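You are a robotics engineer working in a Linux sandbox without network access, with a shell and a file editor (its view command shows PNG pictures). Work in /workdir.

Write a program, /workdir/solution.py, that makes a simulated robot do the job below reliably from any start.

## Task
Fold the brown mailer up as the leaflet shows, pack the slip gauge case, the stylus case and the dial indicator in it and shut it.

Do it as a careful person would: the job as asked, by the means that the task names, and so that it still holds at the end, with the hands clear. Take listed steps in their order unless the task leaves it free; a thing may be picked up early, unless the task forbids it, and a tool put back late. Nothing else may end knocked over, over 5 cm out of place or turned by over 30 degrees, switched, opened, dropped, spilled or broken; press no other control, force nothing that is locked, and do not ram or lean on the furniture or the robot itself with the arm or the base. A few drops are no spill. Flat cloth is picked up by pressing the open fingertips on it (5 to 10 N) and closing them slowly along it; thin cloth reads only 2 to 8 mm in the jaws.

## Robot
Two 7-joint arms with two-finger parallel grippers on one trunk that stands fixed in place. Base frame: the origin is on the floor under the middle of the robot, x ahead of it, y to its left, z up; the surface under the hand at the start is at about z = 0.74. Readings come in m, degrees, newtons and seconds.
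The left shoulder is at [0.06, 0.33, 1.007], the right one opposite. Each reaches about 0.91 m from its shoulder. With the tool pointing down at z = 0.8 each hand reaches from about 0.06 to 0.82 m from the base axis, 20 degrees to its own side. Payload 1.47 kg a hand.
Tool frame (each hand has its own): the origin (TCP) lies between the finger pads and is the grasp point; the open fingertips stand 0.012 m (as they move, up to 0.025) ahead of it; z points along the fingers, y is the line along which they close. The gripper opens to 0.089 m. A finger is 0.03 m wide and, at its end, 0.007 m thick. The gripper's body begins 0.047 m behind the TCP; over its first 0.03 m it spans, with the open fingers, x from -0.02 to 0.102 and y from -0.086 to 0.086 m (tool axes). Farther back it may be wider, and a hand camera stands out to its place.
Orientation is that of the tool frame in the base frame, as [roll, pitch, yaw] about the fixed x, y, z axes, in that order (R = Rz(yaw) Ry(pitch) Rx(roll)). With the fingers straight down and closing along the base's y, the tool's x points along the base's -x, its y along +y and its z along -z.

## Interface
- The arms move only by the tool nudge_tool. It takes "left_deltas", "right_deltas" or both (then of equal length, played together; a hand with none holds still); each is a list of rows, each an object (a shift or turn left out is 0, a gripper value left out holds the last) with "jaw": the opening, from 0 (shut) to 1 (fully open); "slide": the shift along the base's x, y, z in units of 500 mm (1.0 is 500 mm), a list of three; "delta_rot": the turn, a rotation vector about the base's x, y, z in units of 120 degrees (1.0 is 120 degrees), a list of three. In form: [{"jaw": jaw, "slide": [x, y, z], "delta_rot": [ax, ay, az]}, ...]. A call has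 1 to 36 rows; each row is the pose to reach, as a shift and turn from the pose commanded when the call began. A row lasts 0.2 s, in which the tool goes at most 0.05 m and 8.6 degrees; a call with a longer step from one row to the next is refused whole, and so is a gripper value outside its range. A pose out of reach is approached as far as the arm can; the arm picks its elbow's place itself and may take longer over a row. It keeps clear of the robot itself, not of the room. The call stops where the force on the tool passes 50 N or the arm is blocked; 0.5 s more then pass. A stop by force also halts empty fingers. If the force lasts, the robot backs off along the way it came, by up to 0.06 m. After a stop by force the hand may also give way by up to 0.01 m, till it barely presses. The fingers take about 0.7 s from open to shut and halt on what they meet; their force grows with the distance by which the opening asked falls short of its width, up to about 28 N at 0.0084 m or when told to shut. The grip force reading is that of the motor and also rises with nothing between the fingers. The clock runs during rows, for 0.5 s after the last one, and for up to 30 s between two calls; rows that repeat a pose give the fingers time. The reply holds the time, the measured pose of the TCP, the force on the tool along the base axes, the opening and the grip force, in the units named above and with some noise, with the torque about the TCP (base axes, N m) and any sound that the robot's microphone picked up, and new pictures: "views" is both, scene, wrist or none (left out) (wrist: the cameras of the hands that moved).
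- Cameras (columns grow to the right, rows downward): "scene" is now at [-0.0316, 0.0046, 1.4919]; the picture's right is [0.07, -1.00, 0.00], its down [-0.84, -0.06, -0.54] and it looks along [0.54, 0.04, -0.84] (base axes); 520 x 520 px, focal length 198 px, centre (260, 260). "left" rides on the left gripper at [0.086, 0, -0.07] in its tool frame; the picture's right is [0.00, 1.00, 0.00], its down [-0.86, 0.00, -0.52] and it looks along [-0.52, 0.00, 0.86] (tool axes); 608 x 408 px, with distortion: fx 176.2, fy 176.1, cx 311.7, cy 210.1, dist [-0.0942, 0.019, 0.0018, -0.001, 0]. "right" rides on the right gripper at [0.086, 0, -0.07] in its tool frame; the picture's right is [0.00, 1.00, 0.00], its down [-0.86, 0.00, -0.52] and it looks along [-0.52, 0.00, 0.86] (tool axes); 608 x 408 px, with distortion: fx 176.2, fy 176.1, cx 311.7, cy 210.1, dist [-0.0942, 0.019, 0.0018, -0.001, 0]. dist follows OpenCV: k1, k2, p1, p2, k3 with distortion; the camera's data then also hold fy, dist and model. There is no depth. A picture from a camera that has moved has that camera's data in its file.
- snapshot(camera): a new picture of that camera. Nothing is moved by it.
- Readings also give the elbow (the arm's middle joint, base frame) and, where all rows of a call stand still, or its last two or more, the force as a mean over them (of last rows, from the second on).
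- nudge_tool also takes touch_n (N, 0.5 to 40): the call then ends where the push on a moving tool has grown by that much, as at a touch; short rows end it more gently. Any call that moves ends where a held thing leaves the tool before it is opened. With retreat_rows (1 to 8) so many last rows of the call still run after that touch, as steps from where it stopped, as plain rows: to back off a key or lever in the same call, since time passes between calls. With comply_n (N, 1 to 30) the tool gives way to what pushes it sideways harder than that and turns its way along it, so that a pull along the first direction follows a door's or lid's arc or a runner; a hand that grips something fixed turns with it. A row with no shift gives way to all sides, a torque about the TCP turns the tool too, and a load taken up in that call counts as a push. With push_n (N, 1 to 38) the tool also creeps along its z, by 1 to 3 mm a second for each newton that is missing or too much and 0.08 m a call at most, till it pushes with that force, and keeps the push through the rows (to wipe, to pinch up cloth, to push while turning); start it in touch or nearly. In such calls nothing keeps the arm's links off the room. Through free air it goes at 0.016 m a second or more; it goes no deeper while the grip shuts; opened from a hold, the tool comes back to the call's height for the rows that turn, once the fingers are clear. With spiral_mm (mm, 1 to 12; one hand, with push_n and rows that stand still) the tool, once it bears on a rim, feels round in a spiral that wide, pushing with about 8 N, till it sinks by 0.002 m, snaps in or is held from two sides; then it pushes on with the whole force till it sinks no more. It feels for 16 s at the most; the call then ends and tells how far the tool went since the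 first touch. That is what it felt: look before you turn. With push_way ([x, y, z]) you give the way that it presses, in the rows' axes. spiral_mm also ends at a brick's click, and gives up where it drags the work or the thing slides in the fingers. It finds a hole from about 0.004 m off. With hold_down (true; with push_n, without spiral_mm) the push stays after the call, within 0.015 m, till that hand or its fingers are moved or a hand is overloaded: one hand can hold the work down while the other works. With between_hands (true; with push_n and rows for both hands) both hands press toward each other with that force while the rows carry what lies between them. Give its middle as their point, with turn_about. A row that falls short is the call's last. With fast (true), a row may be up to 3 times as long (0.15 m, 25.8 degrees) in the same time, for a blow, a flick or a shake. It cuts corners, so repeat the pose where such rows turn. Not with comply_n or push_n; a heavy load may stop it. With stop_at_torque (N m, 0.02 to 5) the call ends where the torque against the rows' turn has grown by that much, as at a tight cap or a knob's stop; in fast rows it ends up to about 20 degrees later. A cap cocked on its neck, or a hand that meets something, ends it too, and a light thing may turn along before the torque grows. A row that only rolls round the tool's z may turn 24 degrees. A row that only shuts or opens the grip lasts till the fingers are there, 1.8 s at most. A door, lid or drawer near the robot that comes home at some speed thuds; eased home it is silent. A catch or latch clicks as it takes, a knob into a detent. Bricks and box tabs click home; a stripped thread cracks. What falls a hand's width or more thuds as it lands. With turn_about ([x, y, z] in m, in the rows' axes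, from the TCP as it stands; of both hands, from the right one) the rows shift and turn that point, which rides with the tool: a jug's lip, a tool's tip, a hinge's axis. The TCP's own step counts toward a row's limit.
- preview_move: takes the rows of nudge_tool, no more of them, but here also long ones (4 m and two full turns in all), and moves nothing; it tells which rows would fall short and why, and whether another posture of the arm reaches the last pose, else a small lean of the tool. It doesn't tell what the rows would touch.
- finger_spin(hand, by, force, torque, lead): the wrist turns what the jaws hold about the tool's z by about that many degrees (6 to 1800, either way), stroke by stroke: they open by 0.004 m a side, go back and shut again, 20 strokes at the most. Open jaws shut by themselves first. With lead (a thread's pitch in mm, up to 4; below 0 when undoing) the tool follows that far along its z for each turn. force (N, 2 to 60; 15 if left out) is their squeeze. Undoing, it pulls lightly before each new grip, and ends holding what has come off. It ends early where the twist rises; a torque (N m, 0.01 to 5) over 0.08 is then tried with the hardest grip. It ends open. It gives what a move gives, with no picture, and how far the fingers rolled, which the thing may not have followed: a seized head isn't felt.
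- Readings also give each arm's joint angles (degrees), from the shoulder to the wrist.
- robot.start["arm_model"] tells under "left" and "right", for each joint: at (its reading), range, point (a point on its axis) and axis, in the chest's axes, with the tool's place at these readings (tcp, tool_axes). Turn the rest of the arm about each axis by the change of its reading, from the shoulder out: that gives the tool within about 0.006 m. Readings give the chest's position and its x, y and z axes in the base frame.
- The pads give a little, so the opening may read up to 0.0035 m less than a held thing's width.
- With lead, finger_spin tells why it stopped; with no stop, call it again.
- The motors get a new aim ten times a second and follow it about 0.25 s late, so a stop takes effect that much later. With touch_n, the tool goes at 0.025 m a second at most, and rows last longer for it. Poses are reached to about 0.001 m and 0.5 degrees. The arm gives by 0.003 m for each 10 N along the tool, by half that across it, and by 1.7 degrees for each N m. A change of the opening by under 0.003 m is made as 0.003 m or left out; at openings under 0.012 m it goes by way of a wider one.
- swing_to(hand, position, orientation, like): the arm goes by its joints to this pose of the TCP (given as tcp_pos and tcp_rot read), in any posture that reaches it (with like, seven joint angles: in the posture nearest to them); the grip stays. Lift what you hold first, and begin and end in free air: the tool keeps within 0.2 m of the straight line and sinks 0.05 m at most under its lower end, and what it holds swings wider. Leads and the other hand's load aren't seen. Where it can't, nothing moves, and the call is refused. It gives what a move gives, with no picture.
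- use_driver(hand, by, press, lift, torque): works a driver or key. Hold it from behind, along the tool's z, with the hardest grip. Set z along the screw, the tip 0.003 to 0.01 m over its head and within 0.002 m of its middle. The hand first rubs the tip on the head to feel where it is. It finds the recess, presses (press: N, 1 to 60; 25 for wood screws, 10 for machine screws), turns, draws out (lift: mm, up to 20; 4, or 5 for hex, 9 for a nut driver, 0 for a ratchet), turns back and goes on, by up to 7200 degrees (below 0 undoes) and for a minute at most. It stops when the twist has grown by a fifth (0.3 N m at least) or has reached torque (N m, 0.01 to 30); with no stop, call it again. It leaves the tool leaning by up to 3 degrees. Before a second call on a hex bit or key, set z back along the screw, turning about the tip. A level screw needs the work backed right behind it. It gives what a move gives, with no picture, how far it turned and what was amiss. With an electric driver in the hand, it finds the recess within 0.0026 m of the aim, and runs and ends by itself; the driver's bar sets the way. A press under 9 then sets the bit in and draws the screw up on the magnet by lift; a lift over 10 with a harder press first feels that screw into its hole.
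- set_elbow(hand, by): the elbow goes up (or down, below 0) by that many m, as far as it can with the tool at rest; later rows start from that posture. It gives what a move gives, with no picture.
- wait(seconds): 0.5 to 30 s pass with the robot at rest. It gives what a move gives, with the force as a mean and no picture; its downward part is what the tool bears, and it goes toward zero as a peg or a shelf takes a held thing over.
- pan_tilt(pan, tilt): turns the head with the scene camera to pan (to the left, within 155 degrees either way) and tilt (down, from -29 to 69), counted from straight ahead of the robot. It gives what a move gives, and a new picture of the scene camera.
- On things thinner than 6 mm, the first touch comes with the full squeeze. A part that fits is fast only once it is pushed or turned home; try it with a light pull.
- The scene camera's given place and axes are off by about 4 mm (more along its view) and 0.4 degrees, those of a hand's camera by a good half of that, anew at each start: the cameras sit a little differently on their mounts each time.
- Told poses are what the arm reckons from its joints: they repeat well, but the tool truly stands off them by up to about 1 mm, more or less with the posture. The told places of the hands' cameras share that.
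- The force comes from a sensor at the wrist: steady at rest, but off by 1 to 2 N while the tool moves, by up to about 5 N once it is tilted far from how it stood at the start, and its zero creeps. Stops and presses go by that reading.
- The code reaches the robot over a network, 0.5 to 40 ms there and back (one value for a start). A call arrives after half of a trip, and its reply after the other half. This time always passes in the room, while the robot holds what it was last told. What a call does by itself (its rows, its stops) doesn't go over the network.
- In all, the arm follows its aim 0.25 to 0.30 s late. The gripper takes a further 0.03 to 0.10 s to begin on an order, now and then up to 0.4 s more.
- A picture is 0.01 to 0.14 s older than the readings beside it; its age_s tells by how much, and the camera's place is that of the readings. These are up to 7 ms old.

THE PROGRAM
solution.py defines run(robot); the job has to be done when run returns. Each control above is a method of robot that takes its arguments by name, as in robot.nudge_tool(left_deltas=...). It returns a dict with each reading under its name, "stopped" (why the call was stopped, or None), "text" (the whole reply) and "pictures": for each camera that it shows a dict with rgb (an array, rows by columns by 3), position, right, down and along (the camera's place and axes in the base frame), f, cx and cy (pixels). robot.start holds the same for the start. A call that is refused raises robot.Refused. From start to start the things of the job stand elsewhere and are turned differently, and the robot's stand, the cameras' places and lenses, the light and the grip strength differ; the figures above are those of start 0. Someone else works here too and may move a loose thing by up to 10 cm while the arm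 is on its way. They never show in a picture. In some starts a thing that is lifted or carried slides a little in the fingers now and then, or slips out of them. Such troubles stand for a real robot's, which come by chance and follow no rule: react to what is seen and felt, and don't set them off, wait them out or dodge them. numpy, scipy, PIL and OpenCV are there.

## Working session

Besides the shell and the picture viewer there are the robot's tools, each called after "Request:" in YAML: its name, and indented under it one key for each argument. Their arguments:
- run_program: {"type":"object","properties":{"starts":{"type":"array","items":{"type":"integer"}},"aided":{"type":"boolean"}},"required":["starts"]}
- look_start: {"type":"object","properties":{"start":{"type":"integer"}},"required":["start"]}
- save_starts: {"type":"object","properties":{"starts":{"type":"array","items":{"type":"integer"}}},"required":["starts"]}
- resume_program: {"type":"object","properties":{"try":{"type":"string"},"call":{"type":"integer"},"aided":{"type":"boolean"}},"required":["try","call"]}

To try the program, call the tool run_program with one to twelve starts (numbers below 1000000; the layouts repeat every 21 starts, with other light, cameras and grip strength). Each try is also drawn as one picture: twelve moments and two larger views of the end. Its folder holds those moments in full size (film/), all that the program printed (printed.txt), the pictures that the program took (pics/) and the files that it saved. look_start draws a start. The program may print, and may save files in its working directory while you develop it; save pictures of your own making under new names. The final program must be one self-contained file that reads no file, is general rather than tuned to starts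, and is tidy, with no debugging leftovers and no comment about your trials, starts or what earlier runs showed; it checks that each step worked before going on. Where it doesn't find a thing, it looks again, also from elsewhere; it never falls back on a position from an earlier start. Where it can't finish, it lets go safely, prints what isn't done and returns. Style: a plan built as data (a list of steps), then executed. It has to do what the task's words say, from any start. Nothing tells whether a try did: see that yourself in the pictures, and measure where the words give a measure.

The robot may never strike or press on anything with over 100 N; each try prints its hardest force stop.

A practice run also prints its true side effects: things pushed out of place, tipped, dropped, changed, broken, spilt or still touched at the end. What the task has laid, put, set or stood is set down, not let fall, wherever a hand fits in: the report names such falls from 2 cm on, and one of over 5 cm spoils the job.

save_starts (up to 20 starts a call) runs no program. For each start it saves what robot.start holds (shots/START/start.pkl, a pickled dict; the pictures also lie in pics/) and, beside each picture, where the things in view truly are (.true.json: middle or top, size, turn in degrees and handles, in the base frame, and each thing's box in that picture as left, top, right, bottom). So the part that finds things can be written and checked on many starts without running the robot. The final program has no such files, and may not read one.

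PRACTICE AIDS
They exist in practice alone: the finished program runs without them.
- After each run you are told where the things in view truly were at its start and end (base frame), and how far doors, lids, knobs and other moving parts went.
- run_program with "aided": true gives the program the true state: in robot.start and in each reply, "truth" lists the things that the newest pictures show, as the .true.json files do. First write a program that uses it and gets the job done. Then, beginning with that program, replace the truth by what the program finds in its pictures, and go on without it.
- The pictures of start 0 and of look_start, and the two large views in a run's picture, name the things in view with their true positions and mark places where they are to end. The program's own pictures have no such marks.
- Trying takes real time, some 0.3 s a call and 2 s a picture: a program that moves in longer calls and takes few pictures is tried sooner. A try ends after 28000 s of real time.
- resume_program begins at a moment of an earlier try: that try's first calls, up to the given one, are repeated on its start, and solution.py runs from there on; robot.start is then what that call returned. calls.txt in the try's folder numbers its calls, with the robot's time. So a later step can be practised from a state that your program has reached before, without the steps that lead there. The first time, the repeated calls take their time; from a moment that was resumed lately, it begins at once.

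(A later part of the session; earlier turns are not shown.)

Request:
run_program:
  starts: [209,211,212,213,214,215,216,217]
  aided: true

```text
start 209: the program ran to its end; ended at 635 s after 355 calls; force stops 0; side effects: none; picture: runs/062_start209/film.png
truly, at the start (base frame, m): brown mailer middle [0.605, -0.089, 0.741], turned 54.0 degrees; slip gauge case middle [0.407, -0.362, 0.749], turned -168.0 degrees; brown mailer inside top [0.602, -0.087, 0.743], turned 54.0 degrees; stylus case middle [0.589, -0.384, 0.748], turned 68.0 degrees; dial indicator middle [0.439, 0.321, 0.748], turned -124.0 degrees; brown mailer right lid wing middle [0.52, 0.111, 0.741], turned to 0.0 degrees (shut 90.0, open 0.0); brown mailer lid middle [0.454, 0.021, 0.741], turned to -0.0 degrees (shut 90.0, open 0.0); brown mailer right back ear middle [0.602, 0.065, 0.741], turned to 0.0 degrees (shut 90.0, open 0.0); brown mailer tuck flap middle [0.383, 0.074, 0.741], turned to -0.0 degrees (shut 90.0, open 0.0); brown mailer back wall middle [0.529, -0.033, 0.741], turned to -0.0 degrees (shut 90.0, open 0.0); brown mailer left inner wall middle [0.485, -0.252, 0.741], turned to 0.0 degrees (shut 90.0, open 0.0); brown mailer right outer wall middle [0.682, 0.017, 0.741], turned to 0.0 degrees (shut 90.0, open 0.0); brown mailer left lid wing middle [0.388, -0.068, 0.741], turned to 0.0 degrees (shut 90.0, open 0.0); brown mailer left wall top middle [0.506, -0.224, 0.741], turned to 0.0 degrees (shut 90.0, open 0.0); brown mailer right wall top middle [0.703, 0.046, 0.741], turned to 0.0 degrees (shut 90.0, open 0.0); brown mailer left outer wall middle [0.527, -0.195, 0.741], turned to 0.0 degrees (shut 90.0, open 0.0)
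truly, at the end (base frame, m): brown mailer left wall top middle [0.504, 0.086, 0.806], turned to 90.8 degrees (shut 90.0, open 0.0); brown mailer right wall top middle [0.497, -0.104, 0.806], turned to 92.4 degrees (shut 90.0, open 0.0); brown mailer left lid wing middle [0.504, 0.078, 0.78], turned to 89.1 degrees (shut 90.0, open 0.0); brown mailer right lid wing middle [0.498, -0.096, 0.78], turned to 89.1 degrees (shut 90.0, open 0.0); brown mailer left outer wall middle [0.504, 0.09, 0.774], turned to 89.6 degrees (shut 90.0, open 0.0); brown mailer right outer wall middle [0.497, -0.107, 0.774], turned to 89.6 degrees (shut 90.0, open 0.0); brown mailer left inner wall middle [0.504, 0.082, 0.774], turned to 88.6 degrees (shut 90.0, open 0.0); brown mailer right inner wall middle [0.498, -0.1, 0.774], turned to 87.0 degrees (shut 90.0, open 0.0); brown mailer lid middle [0.501, -0.009, 0.804], turned to 91.1 degrees (shut 90.0, open 0.0); brown mailer front wall middle [0.439, -0.007, 0.774], turned to 89.2 degrees (shut 90.0, open 0.0); brown mailer tuck flap middle [0.442, -0.007, 0.773], turned to 88.6 degrees (shut 90.0, open 0.0); brown mailer back wall middle [0.562, -0.011, 0.774], turned to 91.2 degrees (shut 90.0, open 0.0)
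truly, parts that move: brown mailer right lid wing turns from 90 (shut) to 0 (open) degrees: 0 at the start, -5.1 to 90.6 on the way, 89.1 at the end; brown mailer lid turns from 90 (shut) to 0 (open) degrees: -0 at the start, -3 to 91.1 on the way, 91.1 at the end; brown mailer right back ear turns from 90 (shut) to 0 (open) degrees: 0 at the start, -6.3 to 172 on the way, 89.6 at the end; brown mailer tuck flap turns from 90 (shut) to 0 (open) degrees: -0 at the start, -0 to 113.5 on the way, 88.6 at the end; brown mailer back wall turns from 90 (shut) to 0 (open) degrees: -0 at the start, -0 to 91.2 on the way, 91.2 at the end; brown mailer left inner wall turns from 90 (shut) to 0 (open) degrees: 0 at the start, 0 to 108.2 on the way, 88.6 at the end; brown mailer right outer wall turns from 90 (shut) to 0 (open) degrees: 0 at the start, 0 to 90.4 on the way, 89.6 at the end; brown mailer left lid wing turns from 90 (shut) to 0 (open) degrees: 0 at the start, -5.2 to 90.9 on the way, 89.1 at the end
The mailer is folded, packed and shut.

start 211: the program ran to its end; ended at 655 s after 386 calls; force stops 0; side effects: none; picture: runs/062_start211/film.png
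truly, at the start (base frame, m): brown mailer middle [0.583, -0.014, 0.741], turned -20.0 degrees; slip gauge case middle [0.483, -0.229, 0.749], turned 106.0 degrees; brown mailer inside top [0.585, -0.01, 0.743], turned -20.0 degrees; stylus case middle [0.623, -0.306, 0.748], turned 90.0 degrees; dial indicator middle [0.478, 0.34, 0.748], turned -24.0 degrees; brown mailer left back ear middle [0.5, 0.115, 0.741], turned to 0.0 degrees (shut 90.0, open 0.0); brown mailer left inner wall middle [0.393, 0.055, 0.741], turned to 0.0 degrees (shut 90.0, open 0.0); brown mailer left wall top middle [0.427, 0.043, 0.741], turned to 0.0 degrees (shut 90.0, open 0.0); brown mailer left outer wall middle [0.46, 0.031, 0.741], turned to 0.0 degrees (shut 90.0, open 0.0); brown mailer left lid wing middle [0.543, 0.2, 0.741], turned to 0.0 degrees (shut 90.0, open 0.0); brown mailer back wall middle [0.616, 0.075, 0.741], turned to -0.0 degrees (shut 90.0, open 0.0); brown mailer left front ear middle [0.437, -0.059, 0.741], turned to -0.0 degrees (shut 90.0, open 0.0); brown mailer lid middle [0.647, 0.162, 0.741], turned to -0.0 degrees (shut 90.0, open 0.0); brown mailer tuck flap middle [0.677, 0.245, 0.741], turned to -0.0 degrees (shut 90.0, open 0.0); brown mailer front wall middle [0.552, -0.102, 0.741], turned to 0.0 degrees (shut 90.0, open 0.0); brown mailer right back ear middle [0.73, 0.032, 0.741], turned to 0.0 degrees (shut 90.0, open 0.0)
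truly, at the end (base frame, m): brown mailer left wall top middle [0.501, 0.085, 0.806], turned to 91.7 degrees (shut 90.0, open 0.0); brown mailer right wall top middle [0.498, -0.105, 0.806], turned to 93.1 degrees (shut 90.0, open 0.0); brown mailer left lid wing middle [0.501, 0.077, 0.78], turned to 89.1 degrees (shut 90.0, open 0.0); brown mailer right lid wing middle [0.498, -0.098, 0.78], turned to 88.0 degrees (shut 90.0, open 0.0); brown mailer left outer wall middle [0.501, 0.089, 0.774], turned to 89.6 degrees (shut 90.0, open 0.0); brown mailer right outer wall middle [0.498, -0.108, 0.774], turned to 89.6 degrees (shut 90.0, open 0.0); brown mailer left inner wall middle [0.501, 0.081, 0.774], turned to 87.7 degrees (shut 90.0, open 0.0); brown mailer right inner wall middle [0.498, -0.102, 0.774], turned to 87.3 degrees (shut 90.0, open 0.0); brown mailer lid middle [0.499, -0.01, 0.804], turned to 91.0 degrees (shut 90.0, open 0.0); brown mailer front wall middle [0.437, -0.009, 0.774], turned to 89.2 degrees (shut 90.0, open 0.0); brown mailer tuck flap middle [0.44, -0.009, 0.773], turned to 88.6 degrees (shut 90.0, open 0.0); brown mailer back wall middle [0.56, -0.011, 0.774], turned to 91.2 degrees (shut 90.0, open 0.0)
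truly, parts that move: brown mailer left back ear turns from 90 (shut) to 0 (open) degrees: 0 at the start, -6.5 to 172 on the way, 89.5 at the end; brown mailer left inner wall turns from 90 (shut) to 0 (open) degrees: 0 at the start, 0 to 108.5 on the way, 87.7 at the end; brown mailer left wall top turns from 90 (shut) to 0 (open) degrees: 0 at the start, -0.7 to 98.9 on the way, 91.7 at the end; brown mailer left outer wall turns from 90 (shut) to 0 (open) degrees: 0 at the start, -0.2 to 90.4 on the way, 89.6 at the end; brown mailer left lid wing turns from 90 (shut) to 0 (open) degrees: 0 at the start, -4.6 to 90.7 on the way, 89.1 at the end; brown mailer back wall turns from 90 (shut) to 0 (open) degrees: -0 at the start, -0.3 to 91.2 on the way, 91.2 at the end; brown mailer left front ear turns from 90 (shut) to 0 (open) degrees: -0 at the start, -0.6 to 172 on the way, 89.5 at the end; brown mailer lid turns from 90 (shut) to 0 (open) degrees: -0 at the start, -3.5 to 91 on the way, 91 at the end
Could not make room and slide the blank to the work place: the slip gauge case slipped out of the fingers.
Could not pack the dial indicator: the dial indicator slipped out of the fingers.
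The mailer is folded, packed and shut.

start 212: the program ran to its end; ended at 654 s after 373 calls; force stops 0; side effects: none; picture: runs/062_start212/film.png
truly, at the start (base frame, m): brown mailer middle [0.531, -0.12, 0.741], turned -57.0 degrees; slip gauge case middle [0.764, -0.301, 0.749], turned 99.0 degrees; brown mailer inside top [0.534, -0.118, 0.743], turned -57.0 degrees; stylus case middle [0.611, -0.393, 0.748], turned 36.0 degrees; dial indicator middle [0.665, 0.35, 0.748], turned -178.0 degrees; brown mailer left inner wall middle [0.421, 0.05, 0.741], turned to 0.0 degrees (shut 90.0, open 0.0); brown mailer left wall top middle [0.44, 0.02, 0.741], turned to 0.0 degrees (shut 90.0, open 0.0); brown mailer left back ear middle [0.542, 0.033, 0.741], turned to 0.0 degrees (shut 90.0, open 0.0); brown mailer left outer wall middle [0.459, -0.01, 0.741], turned to 0.0 degrees (shut 90.0, open 0.0); brown mailer left lid wing middle [0.627, 0.075, 0.741], turned to 0.0 degrees (shut 90.0, open 0.0); brown mailer left front ear middle [0.386, -0.068, 0.741], turned to -0.0 degrees (shut 90.0, open 0.0); brown mailer front wall middle [0.452, -0.171, 0.741], turned to 0.0 degrees (shut 90.0, open 0.0); brown mailer back wall middle [0.61, -0.069, 0.741], turned to -0.0 degrees (shut 90.0, open 0.0); brown mailer right front ear middle [0.52, -0.273, 0.741], turned to -0.0 degrees (shut 90.0, open 0.0); brown mailer lid middle [0.687, -0.018, 0.741], turned to -0.0 degrees (shut 90.0, open 0.0); brown mailer right outer wall middle [0.602, -0.23, 0.741], turned to 0.0 degrees (shut 90.0, open 0.0)
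truly, at the end (base frame, m): brown mailer left wall top middle [0.498, 0.084, 0.806], turned to 91.2 degrees (shut 90.0, open 0.0); brown mailer right wall top middle [0.498, -0.106, 0.806], turned to 90.9 degrees (shut 90.0, open 0.0); brown mailer left lid wing middle [0.498, 0.077, 0.78], turned to 89.1 degrees (shut 90.0, open 0.0); brown mailer left outer wall middle [0.498, 0.088, 0.774], turned to 89.6 degrees (shut 90.0, open 0.0); brown mailer right lid wing middle [0.499, -0.098, 0.78], turned to 88.4 degrees (shut 90.0, open 0.0); brown mailer left inner wall middle [0.498, 0.081, 0.774], turned to 88.1 degrees (shut 90.0, open 0.0); brown mailer right outer wall middle [0.498, -0.109, 0.774], turned to 89.6 degrees (shut 90.0, open 0.0); brown mailer right inner wall middle [0.498, -0.103, 0.774], turned to 89.1 degrees (shut 90.0, open 0.0); brown mailer lid middle [0.498, -0.011, 0.804], turned to 91.1 degrees (shut 90.0, open 0.0); brown mailer front wall middle [0.436, -0.011, 0.774], turned to 89.2 degrees (shut 90.0, open 0.0); brown mailer tuck flap middle [0.439, -0.011, 0.773], turned to 88.6 degrees (shut 90.0, open 0.0); brown mailer back wall middle [0.559, -0.011, 0.774], turned to 91.2 degrees (shut 90.0, open 0.0)
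truly, parts that move: brown mailer left inner wall turns from 90 (shut) to 0 (open) degrees: 0 at the start, 0 to 109.2 on the way, 88.1 at the end; brown mailer left wall top turns from 90 (shut) to 0 (open) degrees: 0 at the start, -0.7 to 98.5 on the way, 91.2 at the end; brown mailer left back ear turns from 90 (shut) to 0 (open) degrees: 0 at the start, -5.9 to 172 on the way, 89.6 at the end; brown mailer left outer wall turns from 90 (shut) to 0 (open) degrees: 0 at the start, -0.2 to 90.4 on the way, 89.6 at the end; brown mailer left lid wing turns from 90 (shut) to 0 (open) degrees: 0 at the start, -5.2 to 90.1 on the way, 89.1 at the end; brown mailer left front ear turns from 90 (shut) to 0 (open) degrees: -0 at the start, -1.4 to 172 on the way, 89.5 at the end; brown mailer front wall turns from 90 (shut) to 0 (open) degrees: 0 at the start, 0 to 135 on the way, 89.2 at the end; brown mailer back wall turns from 90 (shut) to 0 (open) degrees: -0 at the start, -0 to 91.2 on the way, 91.2 at the end
Could not fold the front wall up: the front wall does not stay up.
The mailer is folded, packed and shut.

start 213: the program ran to its end; ended at 596 s after 332 calls; force stops 0; side effects: none; picture: runs/062_start213/film.png
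truly, at the start (base frame, m): brown mailer middle [0.568, -0.117, 0.741], turned -140.0 degrees; slip gauge case middle [0.354, -0.309, 0.749], turned 143.0 degrees; brown mailer inside top [0.571, -0.12, 0.743], turned -140.0 degrees; stylus case middle [0.469, -0.378, 0.748], turned 73.0 degrees; dial indicator middle [0.4, 0.201, 0.748], turned 48.0 degrees; brown mailer right lid wing middle [0.603, -0.332, 0.741], turned to 0.0 degrees (shut 90.0, open 0.0); brown mailer right back ear middle [0.534, -0.267, 0.741], turned to 0.0 degrees (shut 90.0, open 0.0); brown mailer front wall middle [0.509, -0.045, 0.741], turned to 0.0 degrees (shut 90.0, open 0.0); brown mailer right inner wall middle [0.413, -0.246, 0.741], turned to 0.0 degrees (shut 90.0, open 0.0); brown mailer left front ear middle [0.603, 0.032, 0.741], turned to -0.0 degrees (shut 90.0, open 0.0); brown mailer right wall top middle [0.44, -0.224, 0.741], turned to 0.0 degrees (shut 90.0, open 0.0); brown mailer right front ear middle [0.415, -0.124, 0.741], turned to -0.0 degrees (shut 90.0, open 0.0); brown mailer right outer wall middle [0.468, -0.201, 0.741], turned to 0.0 degrees (shut 90.0, open 0.0); brown mailer left outer wall middle [0.669, -0.033, 0.741], turned to 0.0 degrees (shut 90.0, open 0.0); brown mailer lid middle [0.688, -0.26, 0.741], turned to -0.0 degrees (shut 90.0, open 0.0); brown mailer tuck flap middle [0.744, -0.329, 0.741], turned to -0.0 degrees (shut 90.0, open 0.0)
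truly, at the end (base frame, m): brown mailer left wall top middle [0.477, 0.086, 0.806], turned to 92.6 degrees (shut 90.0, open 0.0); brown mailer right wall top middle [0.477, -0.104, 0.806], turned to 91.0 degrees (shut 90.0, open 0.0); brown mailer left lid wing middle [0.477, 0.078, 0.78], turned to 89.1 degrees (shut 90.0, open 0.0); brown mailer left outer wall middle [0.477, 0.09, 0.774], turned to 89.6 degrees (shut 90.0, open 0.0); brown mailer right lid wing middle [0.477, -0.097, 0.78], turned to 88.2 degrees (shut 90.0, open 0.0); brown mailer left inner wall middle [0.477, 0.082, 0.774], turned to 86.8 degrees (shut 90.0, open 0.0); brown mailer right outer wall middle [0.477, -0.108, 0.774], turned to 89.6 degrees (shut 90.0, open 0.0); brown mailer right inner wall middle [0.477, -0.101, 0.774], turned to 89.2 degrees (shut 90.0, open 0.0); brown mailer lid middle [0.477, -0.009, 0.804], turned to 91.0 degrees (shut 90.0, open 0.0); brown mailer front wall middle [0.415, -0.009, 0.774], turned to 89.2 degrees (shut 90.0, open 0.0); brown mailer tuck flap middle [0.418, -0.009, 0.773], turned to 88.6 degrees (shut 90.0, open 0.0); brown mailer back wall middle [0.538, -0.009, 0.774], turned to 91.2 degrees (shut 90.0, open 0.0); leaflet middle [0.769, 0.39, 0.873], turned -104.0 degrees
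truly, parts that move: brown mailer right lid wing turns from 90 (shut) to 0 (open) degrees: 0 at the start, -4.8 to 90.7 on the way, 88.2 at the end; brown mailer right back ear turns from 90 (shut) to 0 (open) degrees: 0 at the start, -5.9 to 172 on the way, 89.6 at the end; brown mailer front wall turns from 90 (shut) to 0 (open) degrees: 0 at the start, 0 to 135.1 on the way, 89.2 at the end; brown mailer right inner wall turns from 90 (shut) to 0 (open) degrees: 0 at the start, 0 to 109.2 on the way, 89.2 at the end; brown mailer left front ear turns from 90 (shut) to 0 (open) degrees: -0 at the start, -1.4 to 172 on the way, 89.6 at the end; brown mailer right wall top turns from 90 (shut) to 0 (open) degrees: 0 at the start, 0 to 98.2 on the way, 91 at the end; brown mailer right front ear turns from 90 (shut) to 0 (open) degrees: -0 at the start, -1.4 to 172 on the way, 89.5 at the end; brown mailer right outer wall turns from 90 (shut) to 0 (open) degrees: 0 at the start, 0 to 90.5 on the way, 89.6 at the end
The mailer is folded, packed and shut.

start 214: the program ran to its end; ended at 692 s after 398 calls; force stops 0; side effects: none; picture: runs/062_start214/film.png
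truly, at the start (base frame, m): brown mailer middle [0.517, 0.112, 0.741], turned 45.0 degrees; slip gauge case middle [0.506, -0.218, 0.749], turned 51.0 degrees; brown mailer inside top [0.514, 0.115, 0.743], turned 45.0 degrees; stylus case middle [0.638, -0.209, 0.748], turned 12.0 degrees; dial indicator middle [0.465, 0.409, 0.748], turned 56.0 degrees; brown mailer left front ear middle [0.497, -0.04, 0.741], turned to -0.0 degrees (shut 90.0, open 0.0); brown mailer back wall middle [0.45, 0.178, 0.741], turned to -0.0 degrees (shut 90.0, open 0.0); brown mailer lid middle [0.384, 0.243, 0.741], turned to -0.0 degrees (shut 90.0, open 0.0); brown mailer left back ear middle [0.365, 0.09, 0.741], turned to 0.0 degrees (shut 90.0, open 0.0); brown mailer left lid wing middle [0.305, 0.164, 0.741], turned to 0.0 degrees (shut 90.0, open 0.0); brown mailer right back ear middle [0.537, 0.265, 0.741], turned to 0.0 degrees (shut 90.0, open 0.0); brown mailer right lid wing middle [0.461, 0.323, 0.741], turned to 0.0 degrees (shut 90.0, open 0.0); brown mailer left inner wall middle [0.375, -0.032, 0.741], turned to 0.0 degrees (shut 90.0, open 0.0); brown mailer tuck flap middle [0.321, 0.305, 0.741], turned to -0.0 degrees (shut 90.0, open 0.0); brown mailer left outer wall middle [0.425, 0.019, 0.741], turned to 0.0 degrees (shut 90.0, open 0.0); brown mailer left wall top middle [0.4, -0.007, 0.741], turned to 0.0 degrees (shut 90.0, open 0.0)
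truly, at the end (base frame, m): brown mailer left wall top middle [0.503, 0.086, 0.806], turned to 93.0 degrees (shut 90.0, open 0.0); brown mailer right wall top middle [0.5, -0.104, 0.806], turned to 91.4 degrees (shut 90.0, open 0.0); brown mailer left lid wing middle [0.504, 0.078, 0.78], turned to 89.1 degrees (shut 90.0, open 0.0); brown mailer left outer wall middle [0.503, 0.09, 0.774], turned to 89.6 degrees (shut 90.0, open 0.0); brown mailer right lid wing middle [0.501, -0.096, 0.78], turned to 88.8 degrees (shut 90.0, open 0.0); brown mailer left inner wall middle [0.503, 0.082, 0.774], turned to 86.3 degrees (shut 90.0, open 0.0); brown mailer right outer wall middle [0.5, -0.107, 0.774], turned to 89.6 degrees (shut 90.0, open 0.0); brown mailer right inner wall middle [0.5, -0.1, 0.774], turned to 88.2 degrees (shut 90.0, open 0.0); brown mailer lid middle [0.502, -0.009, 0.804], turned to 91.0 degrees (shut 90.0, open 0.0); brown mailer front wall middle [0.44, -0.008, 0.774], turned to 89.2 degrees (shut 90.0, open 0.0); brown mailer tuck flap middle [0.443, -0.008, 0.773], turned to 88.6 degrees (shut 90.0, open 0.0); brown mailer back wall middle [0.563, -0.01, 0.774], turned to 91.2 degrees (shut 90.0, open 0.0)
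truly, parts that move: brown mailer left front ear turns from 90 (shut) to 0 (open) degrees: -0 at the start, -1.1 to 172 on the way, 89.5 at the end; brown mailer back wall turns from 90 (shut) to 0 (open) degrees: -0 at the start, -0 to 91.2 on the way, 91.2 at the end; brown mailer lid turns from 90 (shut) to 0 (open) degrees: -0 at the start, -2.6 to 91 on the way, 91 at the end; brown mailer left back ear turns from 90 (shut) to 0 (open) degrees: 0 at the start, -6.7 to 172 on the way, 89.5 at the end; brown mailer left lid wing turns from 90 (shut) to 0 (open) degrees: 0 at the start, -4.9 to 90.8 on the way, 89.1 at the end; brown mailer right back ear turns from 90 (shut) to 0 (open) degrees: 0 at the start, -6.7 to 172 on the way, 89.5 at the end; brown mailer right lid wing turns from 90 (shut) to 0 (open) degrees: 0 at the start, -4.5 to 90.7 on the way, 88.8 at the end; brown mailer left inner wall turns from 90 (shut) to 0 (open) degrees: 0 at the start, 0 to 104.2 on the way, 86.3 at the end
Could not set the walls square: the walls do not come upright.
The mailer is folded, packed and shut.

start 215: the program ran to its end; ended at 578 s after 315 calls; force stops 0; side effects: none; picture: runs/062_start215/film.png
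truly, at the start (base frame, m): brown mailer middle [0.533, 0.061, 0.741], turned -72.0 degrees; slip gauge case middle [0.455, -0.161, 0.749], turned -162.0 degrees; brown mailer inside top [0.537, 0.063, 0.743], turned -72.0 degrees; stylus case middle [0.38, -0.051, 0.748], turned -154.0 degrees; dial indicator middle [0.654, 0.424, 0.748], turned 61.0 degrees; brown mailer right front ear middle [0.483, -0.084, 0.741], turned to -0.0 degrees (shut 90.0, open 0.0); brown mailer front wall middle [0.444, 0.032, 0.741], turned to 0.0 degrees (shut 90.0, open 0.0); brown mailer right outer wall middle [0.574, -0.063, 0.741], turned to 0.0 degrees (shut 90.0, open 0.0); brown mailer right wall top middle [0.585, -0.097, 0.741], turned to 0.0 degrees (shut 90.0, open 0.0); brown mailer right inner wall middle [0.596, -0.131, 0.741], turned to 0.0 degrees (shut 90.0, open 0.0); brown mailer left inner wall middle [0.47, 0.254, 0.741], turned to 0.0 degrees (shut 90.0, open 0.0); brown mailer left wall top middle [0.481, 0.22, 0.741], turned to 0.0 degrees (shut 90.0, open 0.0); brown mailer left back ear middle [0.583, 0.207, 0.741], turned to 0.0 degrees (shut 90.0, open 0.0); brown mailer left outer wall middle [0.492, 0.186, 0.741], turned to 0.0 degrees (shut 90.0, open 0.0); brown mailer right back ear middle [0.659, -0.026, 0.741], turned to 0.0 degrees (shut 90.0, open 0.0); brown mailer left lid wing middle [0.676, 0.225, 0.741], turned to 0.0 degrees (shut 90.0, open 0.0)
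truly, at the end (base frame, m): brown mailer left wall top middle [0.503, 0.086, 0.806], turned to 91.4 degrees (shut 90.0, open 0.0); brown mailer right wall top middle [0.499, -0.105, 0.806], turned to 92.5 degrees (shut 90.0, open 0.0); brown mailer left lid wing middle [0.503, 0.078, 0.78], turned to 89.0 degrees (shut 90.0, open 0.0); brown mailer left outer wall middle [0.503, 0.089, 0.774], turned to 89.6 degrees (shut 90.0, open 0.0); brown mailer right lid wing middle [0.499, -0.097, 0.78], turned to 88.5 degrees (shut 90.0, open 0.0); brown mailer left inner wall middle [0.503, 0.082, 0.774], turned to 88.0 degrees (shut 90.0, open 0.0); brown mailer right outer wall middle [0.499, -0.108, 0.774], turned to 89.6 degrees (shut 90.0, open 0.0); brown mailer right inner wall middle [0.499, -0.101, 0.774], turned to 87.3 degrees (shut 90.0, open 0.0); brown mailer lid middle [0.501, -0.009, 0.804], turned to 91.1 degrees (shut 90.0, open 0.0); brown mailer front wall middle [0.439, -0.008, 0.774], turned to 89.2 degrees (shut 90.0, open 0.0); brown mailer tuck flap middle [0.442, -0.008, 0.773], turned to 88.6 degrees (shut 90.0, open 0.0); brown mailer back wall middle [0.562, -0.011, 0.774], turned to 91.2 degrees (shut 90.0, open 0.0)
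truly, parts that move: brown mailer right front ear turns from 90 (shut) to 0 (open) degrees: -0 at the start, -0.7 to 172 on the way, 89.5 at the end; brown mailer front wall turns from 90 (shut) to 0 (open) degrees: 0 at the start, 0 to 134.5 on the way, 89.2 at the end; brown mailer right outer wall turns from 90 (shut) to 0 (open) degrees: 0 at the start, 0 to 90.4 on the way, 89.6 at the end; brown mailer right wall top turns from 90 (shut) to 0 (open) degrees: 0 at the start, 0 to 98.2 on the way, 92.5 at the end; brown mailer right inner wall turns from 90 (shut) to 0 (open) degrees: 0 at the start, -0.1 to 102.1 on the way, 87.3 at the end; brown mailer left inner wall turns from 90 (shut) to 0 (open) degrees: 0 at the start, 0 to 109.7 on the way, 88 at the end; brown mailer left wall top turns from 90 (shut) to 0 (open) degrees: 0 at the start, -0.8 to 98.3 on the way, 91.4 at the end; brown mailer left back ear turns from 90 (shut) to 0 (open) degrees: 0 at the start, -6 to 172 on the way, 89.6 at the end
The mailer is folded, packed and shut.

start 216: the program ran to its end; ended at 582 s after 332 calls; force stops 0; side effects: none; picture: runs/062_start216/film.png
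truly, at the start (base frame, m): brown mailer middle [0.475, -0.025, 0.741], turned -41.0 degrees; slip gauge case middle [0.553, -0.343, 0.749], turned 88.0 degrees; brown mailer inside top [0.478, -0.022, 0.743], turned -41.0 degrees; stylus case middle [0.404, -0.259, 0.748], turned 49.0 degrees; dial indicator middle [0.562, 0.285, 0.748], turned 18.0 degrees; brown mailer right front ear middle [0.507, -0.176, 0.741], turned to -0.0 degrees (shut 90.0, open 0.0); brown mailer left back ear middle [0.443, 0.125, 0.741], turned to 0.0 degrees (shut 90.0, open 0.0); brown mailer left lid wing middle [0.513, 0.189, 0.741], turned to 0.0 degrees (shut 90.0, open 0.0); brown mailer right inner wall middle [0.628, -0.158, 0.741], turned to 0.0 degrees (shut 90.0, open 0.0); brown mailer left wall top middle [0.349, 0.084, 0.741], turned to 0.0 degrees (shut 90.0, open 0.0); brown mailer right wall top middle [0.601, -0.135, 0.741], turned to 0.0 degrees (shut 90.0, open 0.0); brown mailer left outer wall middle [0.376, 0.06, 0.741], turned to 0.0 degrees (shut 90.0, open 0.0); brown mailer left inner wall middle [0.322, 0.107, 0.741], turned to 0.0 degrees (shut 90.0, open 0.0); brown mailer right outer wall middle [0.574, -0.111, 0.741], turned to 0.0 degrees (shut 90.0, open 0.0); brown mailer back wall middle [0.537, 0.046, 0.741], turned to -0.0 degrees (shut 90.0, open 0.0); brown mailer front wall middle [0.414, -0.096, 0.741], turned to 0.0 degrees (shut 90.0, open 0.0)
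truly, at the end (base frame, m): brown mailer left wall top middle [0.503, 0.084, 0.806], turned to 91.0 degrees (shut 90.0, open 0.0); brown mailer right wall top middle [0.499, -0.106, 0.806], turned to 92.6 degrees (shut 90.0, open 0.0); brown mailer left lid wing middle [0.503, 0.076, 0.78], turned to 89.1 degrees (shut 90.0, open 0.0); brown mailer right lid wing middle [0.499, -0.099, 0.78], turned to 88.0 degrees (shut 90.0, open 0.0); brown mailer left outer wall middle [0.503, 0.088, 0.774], turned to 89.6 degrees (shut 90.0, open 0.0); brown mailer right outer wall middle [0.499, -0.109, 0.774], turned to 89.6 degrees (shut 90.0, open 0.0); brown mailer left inner wall middle [0.503, 0.08, 0.774], turned to 88.4 degrees (shut 90.0, open 0.0); brown mailer right inner wall middle [0.499, -0.103, 0.774], turned to 87.8 degrees (shut 90.0, open 0.0); brown mailer lid middle [0.501, -0.011, 0.804], turned to 91.0 degrees (shut 90.0, open 0.0); brown mailer front wall middle [0.439, -0.01, 0.774], turned to 89.2 degrees (shut 90.0, open 0.0); brown mailer tuck flap middle [0.442, -0.01, 0.773], turned to 88.6 degrees (shut 90.0, open 0.0); brown mailer back wall middle [0.562, -0.012, 0.774], turned to 91.2 degrees (shut 90.0, open 0.0)
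truly, parts that move: brown mailer right front ear turns from 90 (shut) to 0 (open) degrees: -0 at the start, -1.3 to 172 on the way, 89.6 at the end; brown mailer left back ear turns from 90 (shut) to 0 (open) degrees: 0 at the start, -6.5 to 172 on the way, 89.6 at the end; brown mailer left lid wing turns from 90 (shut) to 0 (open) degrees: 0 at the start, -5 to 90.8 on the way, 89.1 at the end; brown mailer right inner wall turns from 90 (shut) to 0 (open) degrees: 0 at the start, 0 to 109.7 on the way, 87.8 at the end; brown mailer left wall top turns from 90 (shut) to 0 (open) degrees: 0 at the start, -0.7 to 98.6 on the way, 91 at the end; brown mailer right wall top turns from 90 (shut) to 0 (open) degrees: 0 at the start, 0 to 97.3 on the way, 92.6 at the end; brown mailer left outer wall turns from 90 (shut) to 0 (open) degrees: 0 at the start, -0.1 to 90.4 on the way, 89.6 at the end; brown mailer left inner wall turns from 90 (shut) to 0 (open) degrees: 0 at the start, 0 to 109.1 on the way, 88.4 at the end
The mailer is folded, packed and shut.

start 217: the program ran to its end; ended at 743 s after 469 calls; force stops 1, the hardest at 50 N; side effects: none; picture: runs/062_start217/film.png
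truly, at the start (base frame, m): brown mailer middle [0.46, 0.044, 0.741], turned -85.0 degrees; slip gauge case middle [0.461, -0.329, 0.749], turned 128.0 degrees; brown mailer inside top [0.464, 0.045, 0.743], turned -85.0 degrees; stylus case middle [0.682, -0.268, 0.748], turned -74.0 degrees; dial indicator middle [0.582, 0.28, 0.748], turned 108.0 degrees; brown mailer right inner wall middle [0.476, -0.157, 0.741], turned to 0.0 degrees (shut 90.0, open 0.0); brown mailer right wall top middle [0.473, -0.122, 0.741], turned to 0.0 degrees (shut 90.0, open 0.0); brown mailer right outer wall middle [0.47, -0.086, 0.741], turned to 0.0 degrees (shut 90.0, open 0.0); brown mailer right front ear middle [0.377, -0.085, 0.741], turned to -0.0 degrees (shut 90.0, open 0.0); brown mailer left outer wall middle [0.45, 0.175, 0.741], turned to 0.0 degrees (shut 90.0, open 0.0); brown mailer right back ear middle [0.562, -0.07, 0.741], turned to 0.0 degrees (shut 90.0, open 0.0); brown mailer left wall top middle [0.447, 0.211, 0.741], turned to 0.0 degrees (shut 90.0, open 0.0); brown mailer left inner wall middle [0.444, 0.246, 0.741], turned to 0.0 degrees (shut 90.0, open 0.0); brown mailer left front ear middle [0.358, 0.159, 0.741], turned to -0.0 degrees (shut 90.0, open 0.0); brown mailer left back ear middle [0.543, 0.174, 0.741], turned to 0.0 degrees (shut 90.0, open 0.0); brown mailer front wall middle [0.367, 0.037, 0.741], turned to 0.0 degrees (shut 90.0, open 0.0)
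truly, at the end (base frame, m): brown mailer left wall top middle [0.501, 0.085, 0.806], turned to 92.9 degrees (shut 90.0, open 0.0); brown mailer right wall top middle [0.499, -0.105, 0.806], turned to 93.9 degrees (shut 90.0, open 0.0); brown mailer left lid wing middle [0.502, 0.078, 0.78], turned to 89.1 degrees (shut 90.0, open 0.0); brown mailer right lid wing middle [0.5, -0.098, 0.78], turned to 88.0 degrees (shut 90.0, open 0.0); brown mailer left outer wall middle [0.501, 0.089, 0.774], turned to 89.6 degrees (shut 90.0, open 0.0); brown mailer right outer wall middle [0.499, -0.108, 0.774], turned to 89.6 degrees (shut 90.0, open 0.0); brown mailer left inner wall middle [0.501, 0.082, 0.774], turned to 86.5 degrees (shut 90.0, open 0.0); brown mailer right inner wall middle [0.499, -0.102, 0.774], turned to 86.5 degrees (shut 90.0, open 0.0); brown mailer lid middle [0.5, -0.01, 0.804], turned to 91.0 degrees (shut 90.0, open 0.0); brown mailer front wall middle [0.438, -0.009, 0.774], turned to 89.2 degrees (shut 90.0, open 0.0); brown mailer tuck flap middle [0.441, -0.009, 0.773], turned to 88.6 degrees (shut 90.0, open 0.0); brown mailer back wall middle [0.561, -0.01, 0.774], turned to 91.2 degrees (shut 90.0, open 0.0)
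truly, parts that move: brown mailer right inner wall turns from 90 (shut) to 0 (open) degrees: 0 at the start, 0 to 98.9 on the way, 86.5 at the end; brown mailer right wall top turns from 90 (shut) to 0 (open) degrees: 0 at the start, 0 to 98.8 on the way, 93.9 at the end; brown mailer right outer wall turns from 90 (shut) to 0 (open) degrees: 0 at the start, -0.1 to 90.4 on the way, 89.6 at the end; brown mailer right front ear turns from 90 (shut) to 0 (open) degrees: -0 at the start, -0.1 to 172 on the way, 89.5 at the end; brown mailer left outer wall turns from 90 (shut) to 0 (open) degrees: 0 at the start, -0.1 to 90.4 on the way, 89.6 at the end; brown mailer right back ear turns from 90 (shut) to 0 (open) degrees: 0 at the start, -6.3 to 172 on the way, 89.5 at the end; brown mailer left wall top turns from 90 (shut) to 0 (open) degrees: 0 at the start, -0.7 to 98.6 on the way, 92.9 at the end; brown mailer left inner wall turns from 90 (shut) to 0 (open) degrees: 0 at the start, 0 to 102.2 on the way, 86.5 at the end
Could not make room and slide the blank to the work place: the slip gauge case slipped out of the fingers.
Could not make room and slide the blank to the work place: the slip gauge case slipped out of the fingers.
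Could not make room and slide the blank to the work place: the dial indicator slipped out of the fingers.
Could not fold the front wall up: stopped in row 4 (right hand): the force on the tool passed its limit at 50 N (the readings are from after the stop); the commanded pose is now the measured one.
Could not set the walls square: the walls do not come upright.
Could not pack the dial indicator: the dial indicator slipped out of the fingers.
The mailer is folded, packed and shut.
```

```bash
cd /workdir/runs; for s in 214 217 209; do echo "## $s"; awk '/^== 7 /,/^== 9 /' 062_start$s/log.txt | grep -vE '^(SWING|  File|    )' | cut -c1-150; done
```

```text
## 214
== 7 set the walls square call 188 t333 real 719
  fit 6 [496.2 -10.7 -90.3  75.3] [0.3 0.5 0.1 0.4] 583 35
looked t336 P(496.2,-10.7,-90.3) front wall~67 back wall~75 lid~3 B(0.3,-1.2,1.0;0)  
pinched t341 L(-145,-62,180)F(0,-0,0)w89q[-3,-8,30,130,4,56,-141] R(63,-70,38)F(0,0,0)w3q[-7,15,48,136,-46,38,-12] B(1,-0,2;0) fw=76 
brought t342 L(-145,-60,180)F(0,-0,-0)w89q[-3,-8,29,130,4,56,-141] R(63,-70,38)F(0,0,0)w3q[-7,15,48,136,-46,37,-12] B(2,0,2;0) fw=76 
  fit 6 [497.1 -12.4 -90.2  74. ] [0.7 1.  0.3 0.8] 226 4
looked t342 P(497.1,-12.4,-90.2) front wall~76 back wall~74 lid~3 B(-0.4,-2.1,2.0;0) bw=74 fw=76 
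astride t345 L(-95,1,26)F(0,-0,0)w30q[3,18,26,133,-49,21,-108] R(63,-70,38)F(-0,-0,0)w3q[-8,15,48,136,-46,37,-13] B(2,-0,2;0)  
   fine [-94.7   1.1  26.2] [ 0.1 -0.3  0.2] 30.3 [76.1, 74.1] [ 1.6 -0.1  2. ]
   fine [-95.    0.9  26.2] [ 0.  -0.1 -0.1] 3.1 [76.1, 74.0] [ 0.6 -1.1  2. ]
   fine [-91.9   2.9  18.1] [-0.5 -3.6 14.3] 3.1 [83.3, 80.0] [1.6 0.9 1. ]
   fine [-91.9   3.   16. ] [-0.8 -3.4 13.3] 3.1 [85.2, 81.7] [1.6 0.9 1. ]
   fine [-91.9   3.3  15.1] [-0.8 -3.3 13. ] 3.1 [86.2, 82.6] [1.6 0.9 1. ]
   fine [-92.3   3.2  13.9] [-0.8 -1.6 12.4] 3.1 [87.5, 83.8] [1.6 0.9 1. ]
   fine [-92.5   3.1  12.3] [-0.3 -1.4 10.8] 3.1 [89.2, 85.4] [1.6 0.9 1. ]
   fine [-95.2   0.4  12.3] [ 0.4 -0.3  1.3] 3.1 [89.2, 85.6] [-0.4 -2.1  2. ]
  fit 6 [498.3 -12.1 -90.3  83.8] [0.5 0.8 0.2 0.6] 294 22
looked t360 P(498.3,-12.1,-90.3) front wall~88 back wall~84 lid~3 B(-0.0,-2.3,2.0;0) bw=86 fw=89 lbe=90 lfe=90 
FAILED Traceback (most recent call last):
<run_path>.Trouble: the walls do not come upright

failed t360 L(-95,-1,12)F(-0,-1,1)w3q[5,20,23,132,-53,20,-105] R(145,-60,182)F(-0,0,0)w89q[-5,-9,28,132,5,56,-145] B(-0,-2,2;0) lbe=90 lfe=90 
  fit 6 [497.4 -12.1 -90.3  78.6] [0.3 0.5 0.1 0.4] 602 30
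looked t372 P(497.4,-12.1,-90.3) front wall~67 back wall~79 lid~3 B(-0.1,-1.4,1.0;0) lbe=90 lfe=90 
pinched t377 L(-145,-59,179)F(0,-0,-0)w89q[20,-5,7,129,1,57,-138] R(61,-70,36)F(0,0,0)w3q[19,11,21,137,-37,32,-19] B(1,-0,2;0) fw=76 lfe=90 
brought t378 L(-143,-56,179)F(0,-0,0)w89q[20,-5,7,129,1,57,-138] R(61,-70,36)F(0,0,0)w3q[19,11,21,137,-37,32,-18] B(1,0,2;0) fw=76 lfe=90 
  fit 6 [496.2 -11.  -90.4  75.6] [0.8 0.9 0.3 0.8] 230 0
looked t379 P(496.2,-11.0,-90.4) front wall~76 back wall~76 lid~3 B(0.0,-1.2,2.0;0) bw=76 fw=76 lfe=90 
astride t382 L(-95,0,25)F(0,-0,0)w30q[23,16,6,135,-38,16,-116] R(61,-69,37)F(0,-0,0)w3q[18,11,22,136,-33,34,-22] B(1,-0,2;-1) lbe=90 lfe=90 
   fine [-95.    0.4  24.5] [ 0.  -0.1  0.2] 29.6 [77.8, 75.4] [ 1.  -0.2  2. ]
   fine [-95.    0.3  24.7] [-0.2 -0.4  0.1] 3.1 [77.8, 75.3] [ 1.  -0.2  2. ]
   fine [-93.4   1.8  17.3] [-0.4 -3.4 12.4] 3.1 [84.7, 81.3] [1.  0.8 2. ]
   fine [-92.6   1.8  16.8] [-0.9 -3.7 14.4] 3.1 [85.3, 81.8] [1.  0.8 2. ]
   fine [-92.8   2.   14.9] [-0.8 -3.2 13.3] 3.1 [87.3, 83.6] [1.  0.8 2. ]
   fine [-93.2   1.9  13.4] [-0.4 -2.8 12.2] 3.1 [88.6, 84.9] [1.  0.8 2. ]
   fine [-92.9   2.1  11.6] [-1.  -3.1 11.6] 3.1 [90.6, 86.7] [1.  1.8 2. ]
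   fine [-96.    0.3  11.9] [ 0.4 -0.6  1.4] 3.1 [90.7, 86.9] [-1.  -1.2  2. ]
  fit 6 [497.8 -10.2 -90.5  85.4] [0.4 0.7 0.2 0.5] 312 13
looked t397 P(497.8,-10.2,-90.5) front wall~88 back wall~85 lid~3 B(-0.2,-1.8,2.0;0) bw=87 fw=91 lbe=90 lfe=90 
== 8 roll the right wall over its ears call 239 t398 real 834
beside t405 L(-95,-1,12)F(-0,-0,-0)w3q[24,18,4,135,-42,15,-112] R(249,-25,8)F(-1,0,0)w0q[-90,80,75,134,-55,50,-157] B(0,-1,2;0) lbe=90 lfe=90 
level t409 L(-95,-2,11)F(-1,0,3)w3 R(214,-25,20)F(-0,0,-1)w0 B(0,-2,3;0)t1 lbe=90 lfe=90 riw=7 row=13 rwt=8 
risen t412 L(-95,-2,11)F(-1,-1,3)w3q[25,18,4,135,-41,14,-112] R(105,-25,112)F(0,0,-0)w0q[-81,89,81,138,-47,39,-150] B(0,-2,2;0)t1 lbe=90 lfe=90 riw=6 
roll110 t417 L(-95,-2,11)F(-1,-0,3)w3 R(77,-25,42)F(-1,0,2)w53 B(0,-3,1;0) lbe=90 lfe=90 riw=9 row=90 rwt=96 
deep t419 L(-95,-2,11)F(-0,-1,3)w3q[25,18,4,135,-41,15,-112] R(83,-25,13)F(0,0,3)w46q[-28,47,67,119,-58,62,-108] B(0,-3,1;0) lbe=90 lfe=90 riw=54 row=
closed t424 L(-95,-2,11)F(-1,-0,2)w3 R(95,-24,12)F(-1,-0,5)w9 B(0,-2,1;0) fw=91 lbe=90 lfe=90 rbe=90 rfe=90 riw=109 row=90 rwt=71 
== 9 click the right tabs home call 249 t424 real 890
## 217
== 7 set the walls square call 241 t364 real 756
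  fit 6 [496.5 -11.  -90.3  74.9] [0.3 0.5 0.1 0.4] 622 18
looked t368 P(496.5,-11.0,-90.3) front wall~67 back wall~75 lid~3 B(1.0,-0.5,1.0;0)  
pinched t373 L(-146,-61,181)F(-1,0,0)w89q[-2,-8,29,130,5,56,-142] R(61,-70,37)F(0,-0,-0)w3q[-1,14,41,136,-43,36,-14] B(2,0,2;-1) fw=76 
brought t373 L(-145,-59,181)F(-0,0,0)w89q[-2,-8,29,130,5,56,-142] R(62,-70,37)F(0,-0,0)w3q[-1,13,41,136,-43,36,-14] B(2,0,2;0) fw=76 
  fit 6 [496.9 -12.  -89.9  72.9] [0.7 0.9 0.3 0.8] 234 0
looked t374 P(496.9,-12.0,-89.9) front wall~76 back wall~73 lid~3 B(-0.0,-1.9,2.0;-0) bw=74 fw=76 
astride t378 L(-95,2,28)F(-0,-0,0)w30q[4,18,25,133,-49,21,-108] R(61,-71,37)F(0,-0,0)w3q[-0,13,40,137,-45,35,-13] B(1,1,2;-0)  
   fine [-95.5   1.8  27.7] [-0.3 -0.2  0.1] 29.5 [74.8, 73.3] [1.  1.1 2. ]
   fine [-95.7   1.6  27.8] [-0.6 -0.1  0.2] 3.2 [74.8, 73.2] [-0.   0.1  2. ]
   fine [-91.5   3.9  21. ] [-1.8 -4.5 19.3] 3.6 [81.4, 77.8] [1.  1.1 1. ]
   fine [-92.7   4.2  18.2] [-2.5 -3.5 17.4] 3.2 [84.2, 80.3] [1.  1.1 1. ]
   fine [-93.1   4.4  16.5] [-2.1 -3.4 16.6] 3.2 [85.7, 81.6] [1.  1.1 2. ]
   fine [-93.6   4.4  15.5] [-2.1 -1.9 15.3] 3.2 [86.6, 82.4] [1.  1.1 2. ]
   fine [-94.    4.4  12.8] [-1.6 -1.6 13.9] 3.2 [89.3, 85.0] [1.  1.1 2. ]
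   fine [-94.8   1.2  13.5] [-1.1 -1.   1.7] 2.8 [89.4, 85.1] [-0.  -1.9  2. ]
  fit 6 [496.9 -10.2 -90.1  83.4] [0.4 0.8 0.2 0.5] 309 6
looked t393 P(496.9,-10.2,-90.1) front wall~88 back wall~83 lid~3 B(1.8,-1.9,2.0;0)t1 bw=85 fw=89 lbe=90 lfe=90 
FAILED Traceback (most recent call last):
<run_path>.Trouble: the walls do not come upright

failed t393 L(-93,1,13)F(-1,-0,0)w3q[6,20,23,132,-53,20,-104] R(147,-59,181)F(0,-0,-0)w89q[2,-9,22,132,4,56,-143] B(2,-2,2;0)t1 lbe=90 lfe=90 
  fit 6 [495.9 -11.4 -90.2  78.7] [0.3 0.5 0.1 0.4] 616 22
looked t406 P(495.9,-11.4,-90.2) front wall~67 back wall~79 lid~3 B(0.6,-0.9,1.0;0) lbe=90 lfe=90 
pinched t410 L(-146,-59,180)F(-0,-0,-0)w89q[20,-6,7,130,1,56,-138] R(62,-70,37)F(0,0,-0)w3q[18,11,21,137,-37,32,-19] B(2,1,2;0)t1 fw=75 lfe=90 
brought t411 L(-145,-58,180)F(-0,-0,-0)w89q[20,-6,7,130,1,56,-138] R(62,-70,38)F(1,-0,0)w3q[18,11,21,137,-37,33,-18] B(2,1,2;0)t1 fw=75 lfe=90 
  fit 6 [497.1 -12.7 -90.1  75.1] [0.7 0.9 0.3 0.7] 243 0
looked t412 P(497.1,-12.7,-90.1) front wall~76 back wall~75 lid~3 B(-0.7,-1.1,2.0;0)t1 bw=76 fw=75 lfe=90 
astride t415 L(-95,1,26)F(-1,-0,0)w30q[23,16,6,134,-38,17,-116] R(62,-69,37)F(0,0,-0)w3q[17,11,22,136,-34,33,-22] B(2,1,2;0)t1 lbe=90 lfe=90 
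   fine [-95.    0.8  25.5] [-0.6 -0.2  0.1] 29.5 [76.9, 75.4] [2.3 0.9 2. ]
   fine [-95.1   0.6  25.4] [-0.6 -0.   0.2] 3.2 [76.9, 75.2] [ 1.3 -0.1  2. ]
   fine [-91.6   2.7  20.5] [-1.7 -4.7 18.5] 3.2 [81.2, 78.3] [1.3 1.9 2. ]
   fine [-91.6   3.   18.9] [-1.9 -3.8 17.6] 3.2 [82.9, 79.6] [1.3 1.9 2. ]
   fine [-92.3   3.6  16.6] [-1.8 -3.5 16.4] 3.2 [85.1, 81.5] [1.3 1.9 2. ]
   fine [-92.4   3.8  14.7] [-2.1 -2.9 14.9] 3.2 [87.0, 83.2] [1.3 1.9 2. ]
   fine [-92.6   3.7  13.8] [-2.4 -1.6 14.8] 3.2 [87.9, 84.0] [1.3 1.9 2. ]
   fine [-92.6   3.7  12.7] [-2.4 -1.3 14. ] 3.2 [89.1, 85.2] [1.3 1.9 2. ]
   fine [-92.9   3.9  10.9] [-2.4 -0.8 13.4] 3.2 [91.0, 87.0] [1.3 1.9 2. ]
   fine [-95.6   1.   10.9] [-0.3 -0.2  1.2] 3.2 [91.2, 87.3] [ 0.3 -1.1  2. ]
  fit 6 [497.4 -10.4 -90.2  85.6] [0.4 0.8 0.2 0.5] 308 3
looked t431 P(497.4,-10.4,-90.2) front wall~88 back wall~86 lid~3 B(2.7,-1.4,2.0;0) bw=87 fw=91 lbe=90 lfe=90 
== 8 roll the right wall over its ears call 294 t432 real 873
beside t440 L(-92,0,11)F(-1,-0,0)w3q[24,18,4,134,-41,15,-113] R(249,-25,7)F(-0,-0,0)w0q[-90,80,75,134,-55,50,-157] B(3,-2,2;0) fw=91 lbe=90 lfe=90 
level t443 L(-93,1,11)F(-2,-0,-0)w3 R(214,-25,19)F(1,-0,-0)w0 B(3,-1,3;0)t1 fw=91 lbe=90 lfe=90 riw=7 row=14 rwt=8 
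risen t446 L(-93,1,11)F(-2,-1,0)w3q[26,18,3,134,-41,15,-112] R(105,-25,111)F(0,0,0)w0q[-81,89,81,138,-47,39,-150] B(2,-1,2;0) fw=91 lbe=90 lfe=90 riw=
roll110 t451 L(-93,1,11)F(-2,-0,0)w3 R(78,-25,41)F(1,-0,2)w54 B(2,-1,1;0) fw=91 riw=9 row=90 rwt=98 
deep t454 L(-93,1,11)F(-2,-0,1)w3q[26,18,3,134,-41,15,-112] R(84,-24,12)F(2,-1,3)w44q[-28,47,67,118,-58,63,-108] B(2,-1,1;0) lbe=90 lfe=90 riw=54 row=
closed t458 L(-93,1,11)F(-3,-0,-0)w3 R(96,-25,10)F(2,-0,3)w9 B(2,-1,1;0) rbe=90 rfe=90 riw=99 row=90 rwt=82 heard: click, click
== 9 click the right tabs home call 304 t458 real 935
## 209
== 7 set the walls square call 188 t329 real 697
  fit 6 [496.3 -10.7 -90.2  75. ] [0.3 0.6 0.1 0.4] 591 30
looked t332 P(496.3,-10.7,-90.2) front wall~67 back wall~75 lid~3 B(0.3,-0.3,1.0;0)  
pinched t336 L(-145,-62,180)F(-1,-0,0)w89q[-3,-7,30,130,4,57,-141] R(63,-70,37)F(-0,1,0)w3q[-8,15,48,136,-47,37,-11] B(1,2,2;0) fw=76 
brought t337 L(-145,-60,180)F(-1,-0,0)w89q[-3,-7,30,130,4,57,-141] R(62,-70,37)F(-0,1,0)w3q[-8,15,48,136,-47,37,-11] B(0,1,2;0) fw=75 
  fit 6 [497.   -9.1 -90.3  73.4] [0.8 0.9 0.4 0.8] 230 13
looked t338 P(497.0,-9.1,-90.3) front wall~76 back wall~73 lid~3 B(1.9,-1.0,2.0;0) bw=74 fw=75 
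astride t341 L(-94,1,27)F(-0,-0,0)w30q[3,18,26,133,-49,21,-109] R(63,-71,37)F(-0,1,0)w3q[-8,15,48,136,-47,38,-11] B(1,-0,2;0)  
   fine [-94.2   0.8  27.2] [-0.2 -0.3  0.3] 29.5 [75.3, 73.7] [ 0.9 -0.   2. ]
   fine [-94.5   1.1  27.3] [-0.1 -0.2  0.3] 3.2 [75.3, 73.7] [ 0.9 -0.   2. ]
   fine [-92.2   2.7  16.5] [-0.5 -3.8 13. ] 3.2 [85.5, 82.5] [1.9 1.  1. ]
   fine [-92.    2.7  15.8] [-0.8 -2.2 12.4] 3.2 [86.2, 83.1] [1.9 1.  1. ]
   fine [-92.1   2.7  13.6] [-0.8 -2.  11.3] 3.2 [88.3, 85.1] [1.9 1.  1. ]
   fine [-92.2   2.6  12.2] [-0.8 -1.8 10.8] 3.2 [89.6, 86.4] [1.9 1.  1. ]
   fine [-95.    1.2  12.5] [-0.1 -0.8  1.4] 3.2 [89.7, 86.5] [-0.1 -1.   2. ]
  fit 6 [498.   -8.5 -90.5  85.4] [0.5 0.7 0.2 0.5] 313 15
looked t355 P(498.0,-8.5,-90.5) front wall~88 back wall~85 lid~3 B(0.5,-1.0,2.0;1) bw=86 fw=90 lbe=90 lfe=90 
== 8 roll the right wall over its ears call 208 t356 real 751
beside t363 L(-94,-0,12)F(-0,-0,0)w3q[5,20,24,133,-53,20,-104] R(250,-24,8)F(-0,0,1)w0q[-90,80,75,133,-55,50,-157] B(1,-2,2;0) lbe=90 lfe=90 
level t367 L(-93,0,12)F(-1,0,2)w3 R(214,-24,20)F(2,-0,1)w0 B(1,-1,3;0)t1 lbe=90 lfe=90 riw=7 row=14 rwt=8 
risen t370 L(-93,-0,12)F(-0,-0,3)w3q[5,20,23,133,-53,20,-104] R(105,-25,112)F(1,-0,2)w0q[-81,89,81,138,-47,39,-150] B(1,-1,2;0) lbe=90 lfe=90 riw=6 ro
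roll110 t375 L(-94,-0,12)F(-1,-0,2)w3 R(78,-24,42)F(-0,-0,2)w54 B(1,-1,2;0) riw=9 row=90 rwt=97 
deep t377 L(-93,-0,12)F(-0,-0,2)w3q[5,20,24,133,-53,20,-105] R(84,-25,12)F(1,-0,4)w46q[-28,47,67,118,-58,62,-108] B(1,-2,1;0) lbe=90 lfe=90 riw=53 row
closed t382 L(-93,-0,12)F(-0,0,2)w3 R(96,-25,10)F(1,-1,1)w9 B(1,-2,2;0) lbe=90 lfe=90 rbe=90 rfe=90 riw=101 row=90 rwt=79 
== 9 click the right tabs home call 218 t382 real 809
```

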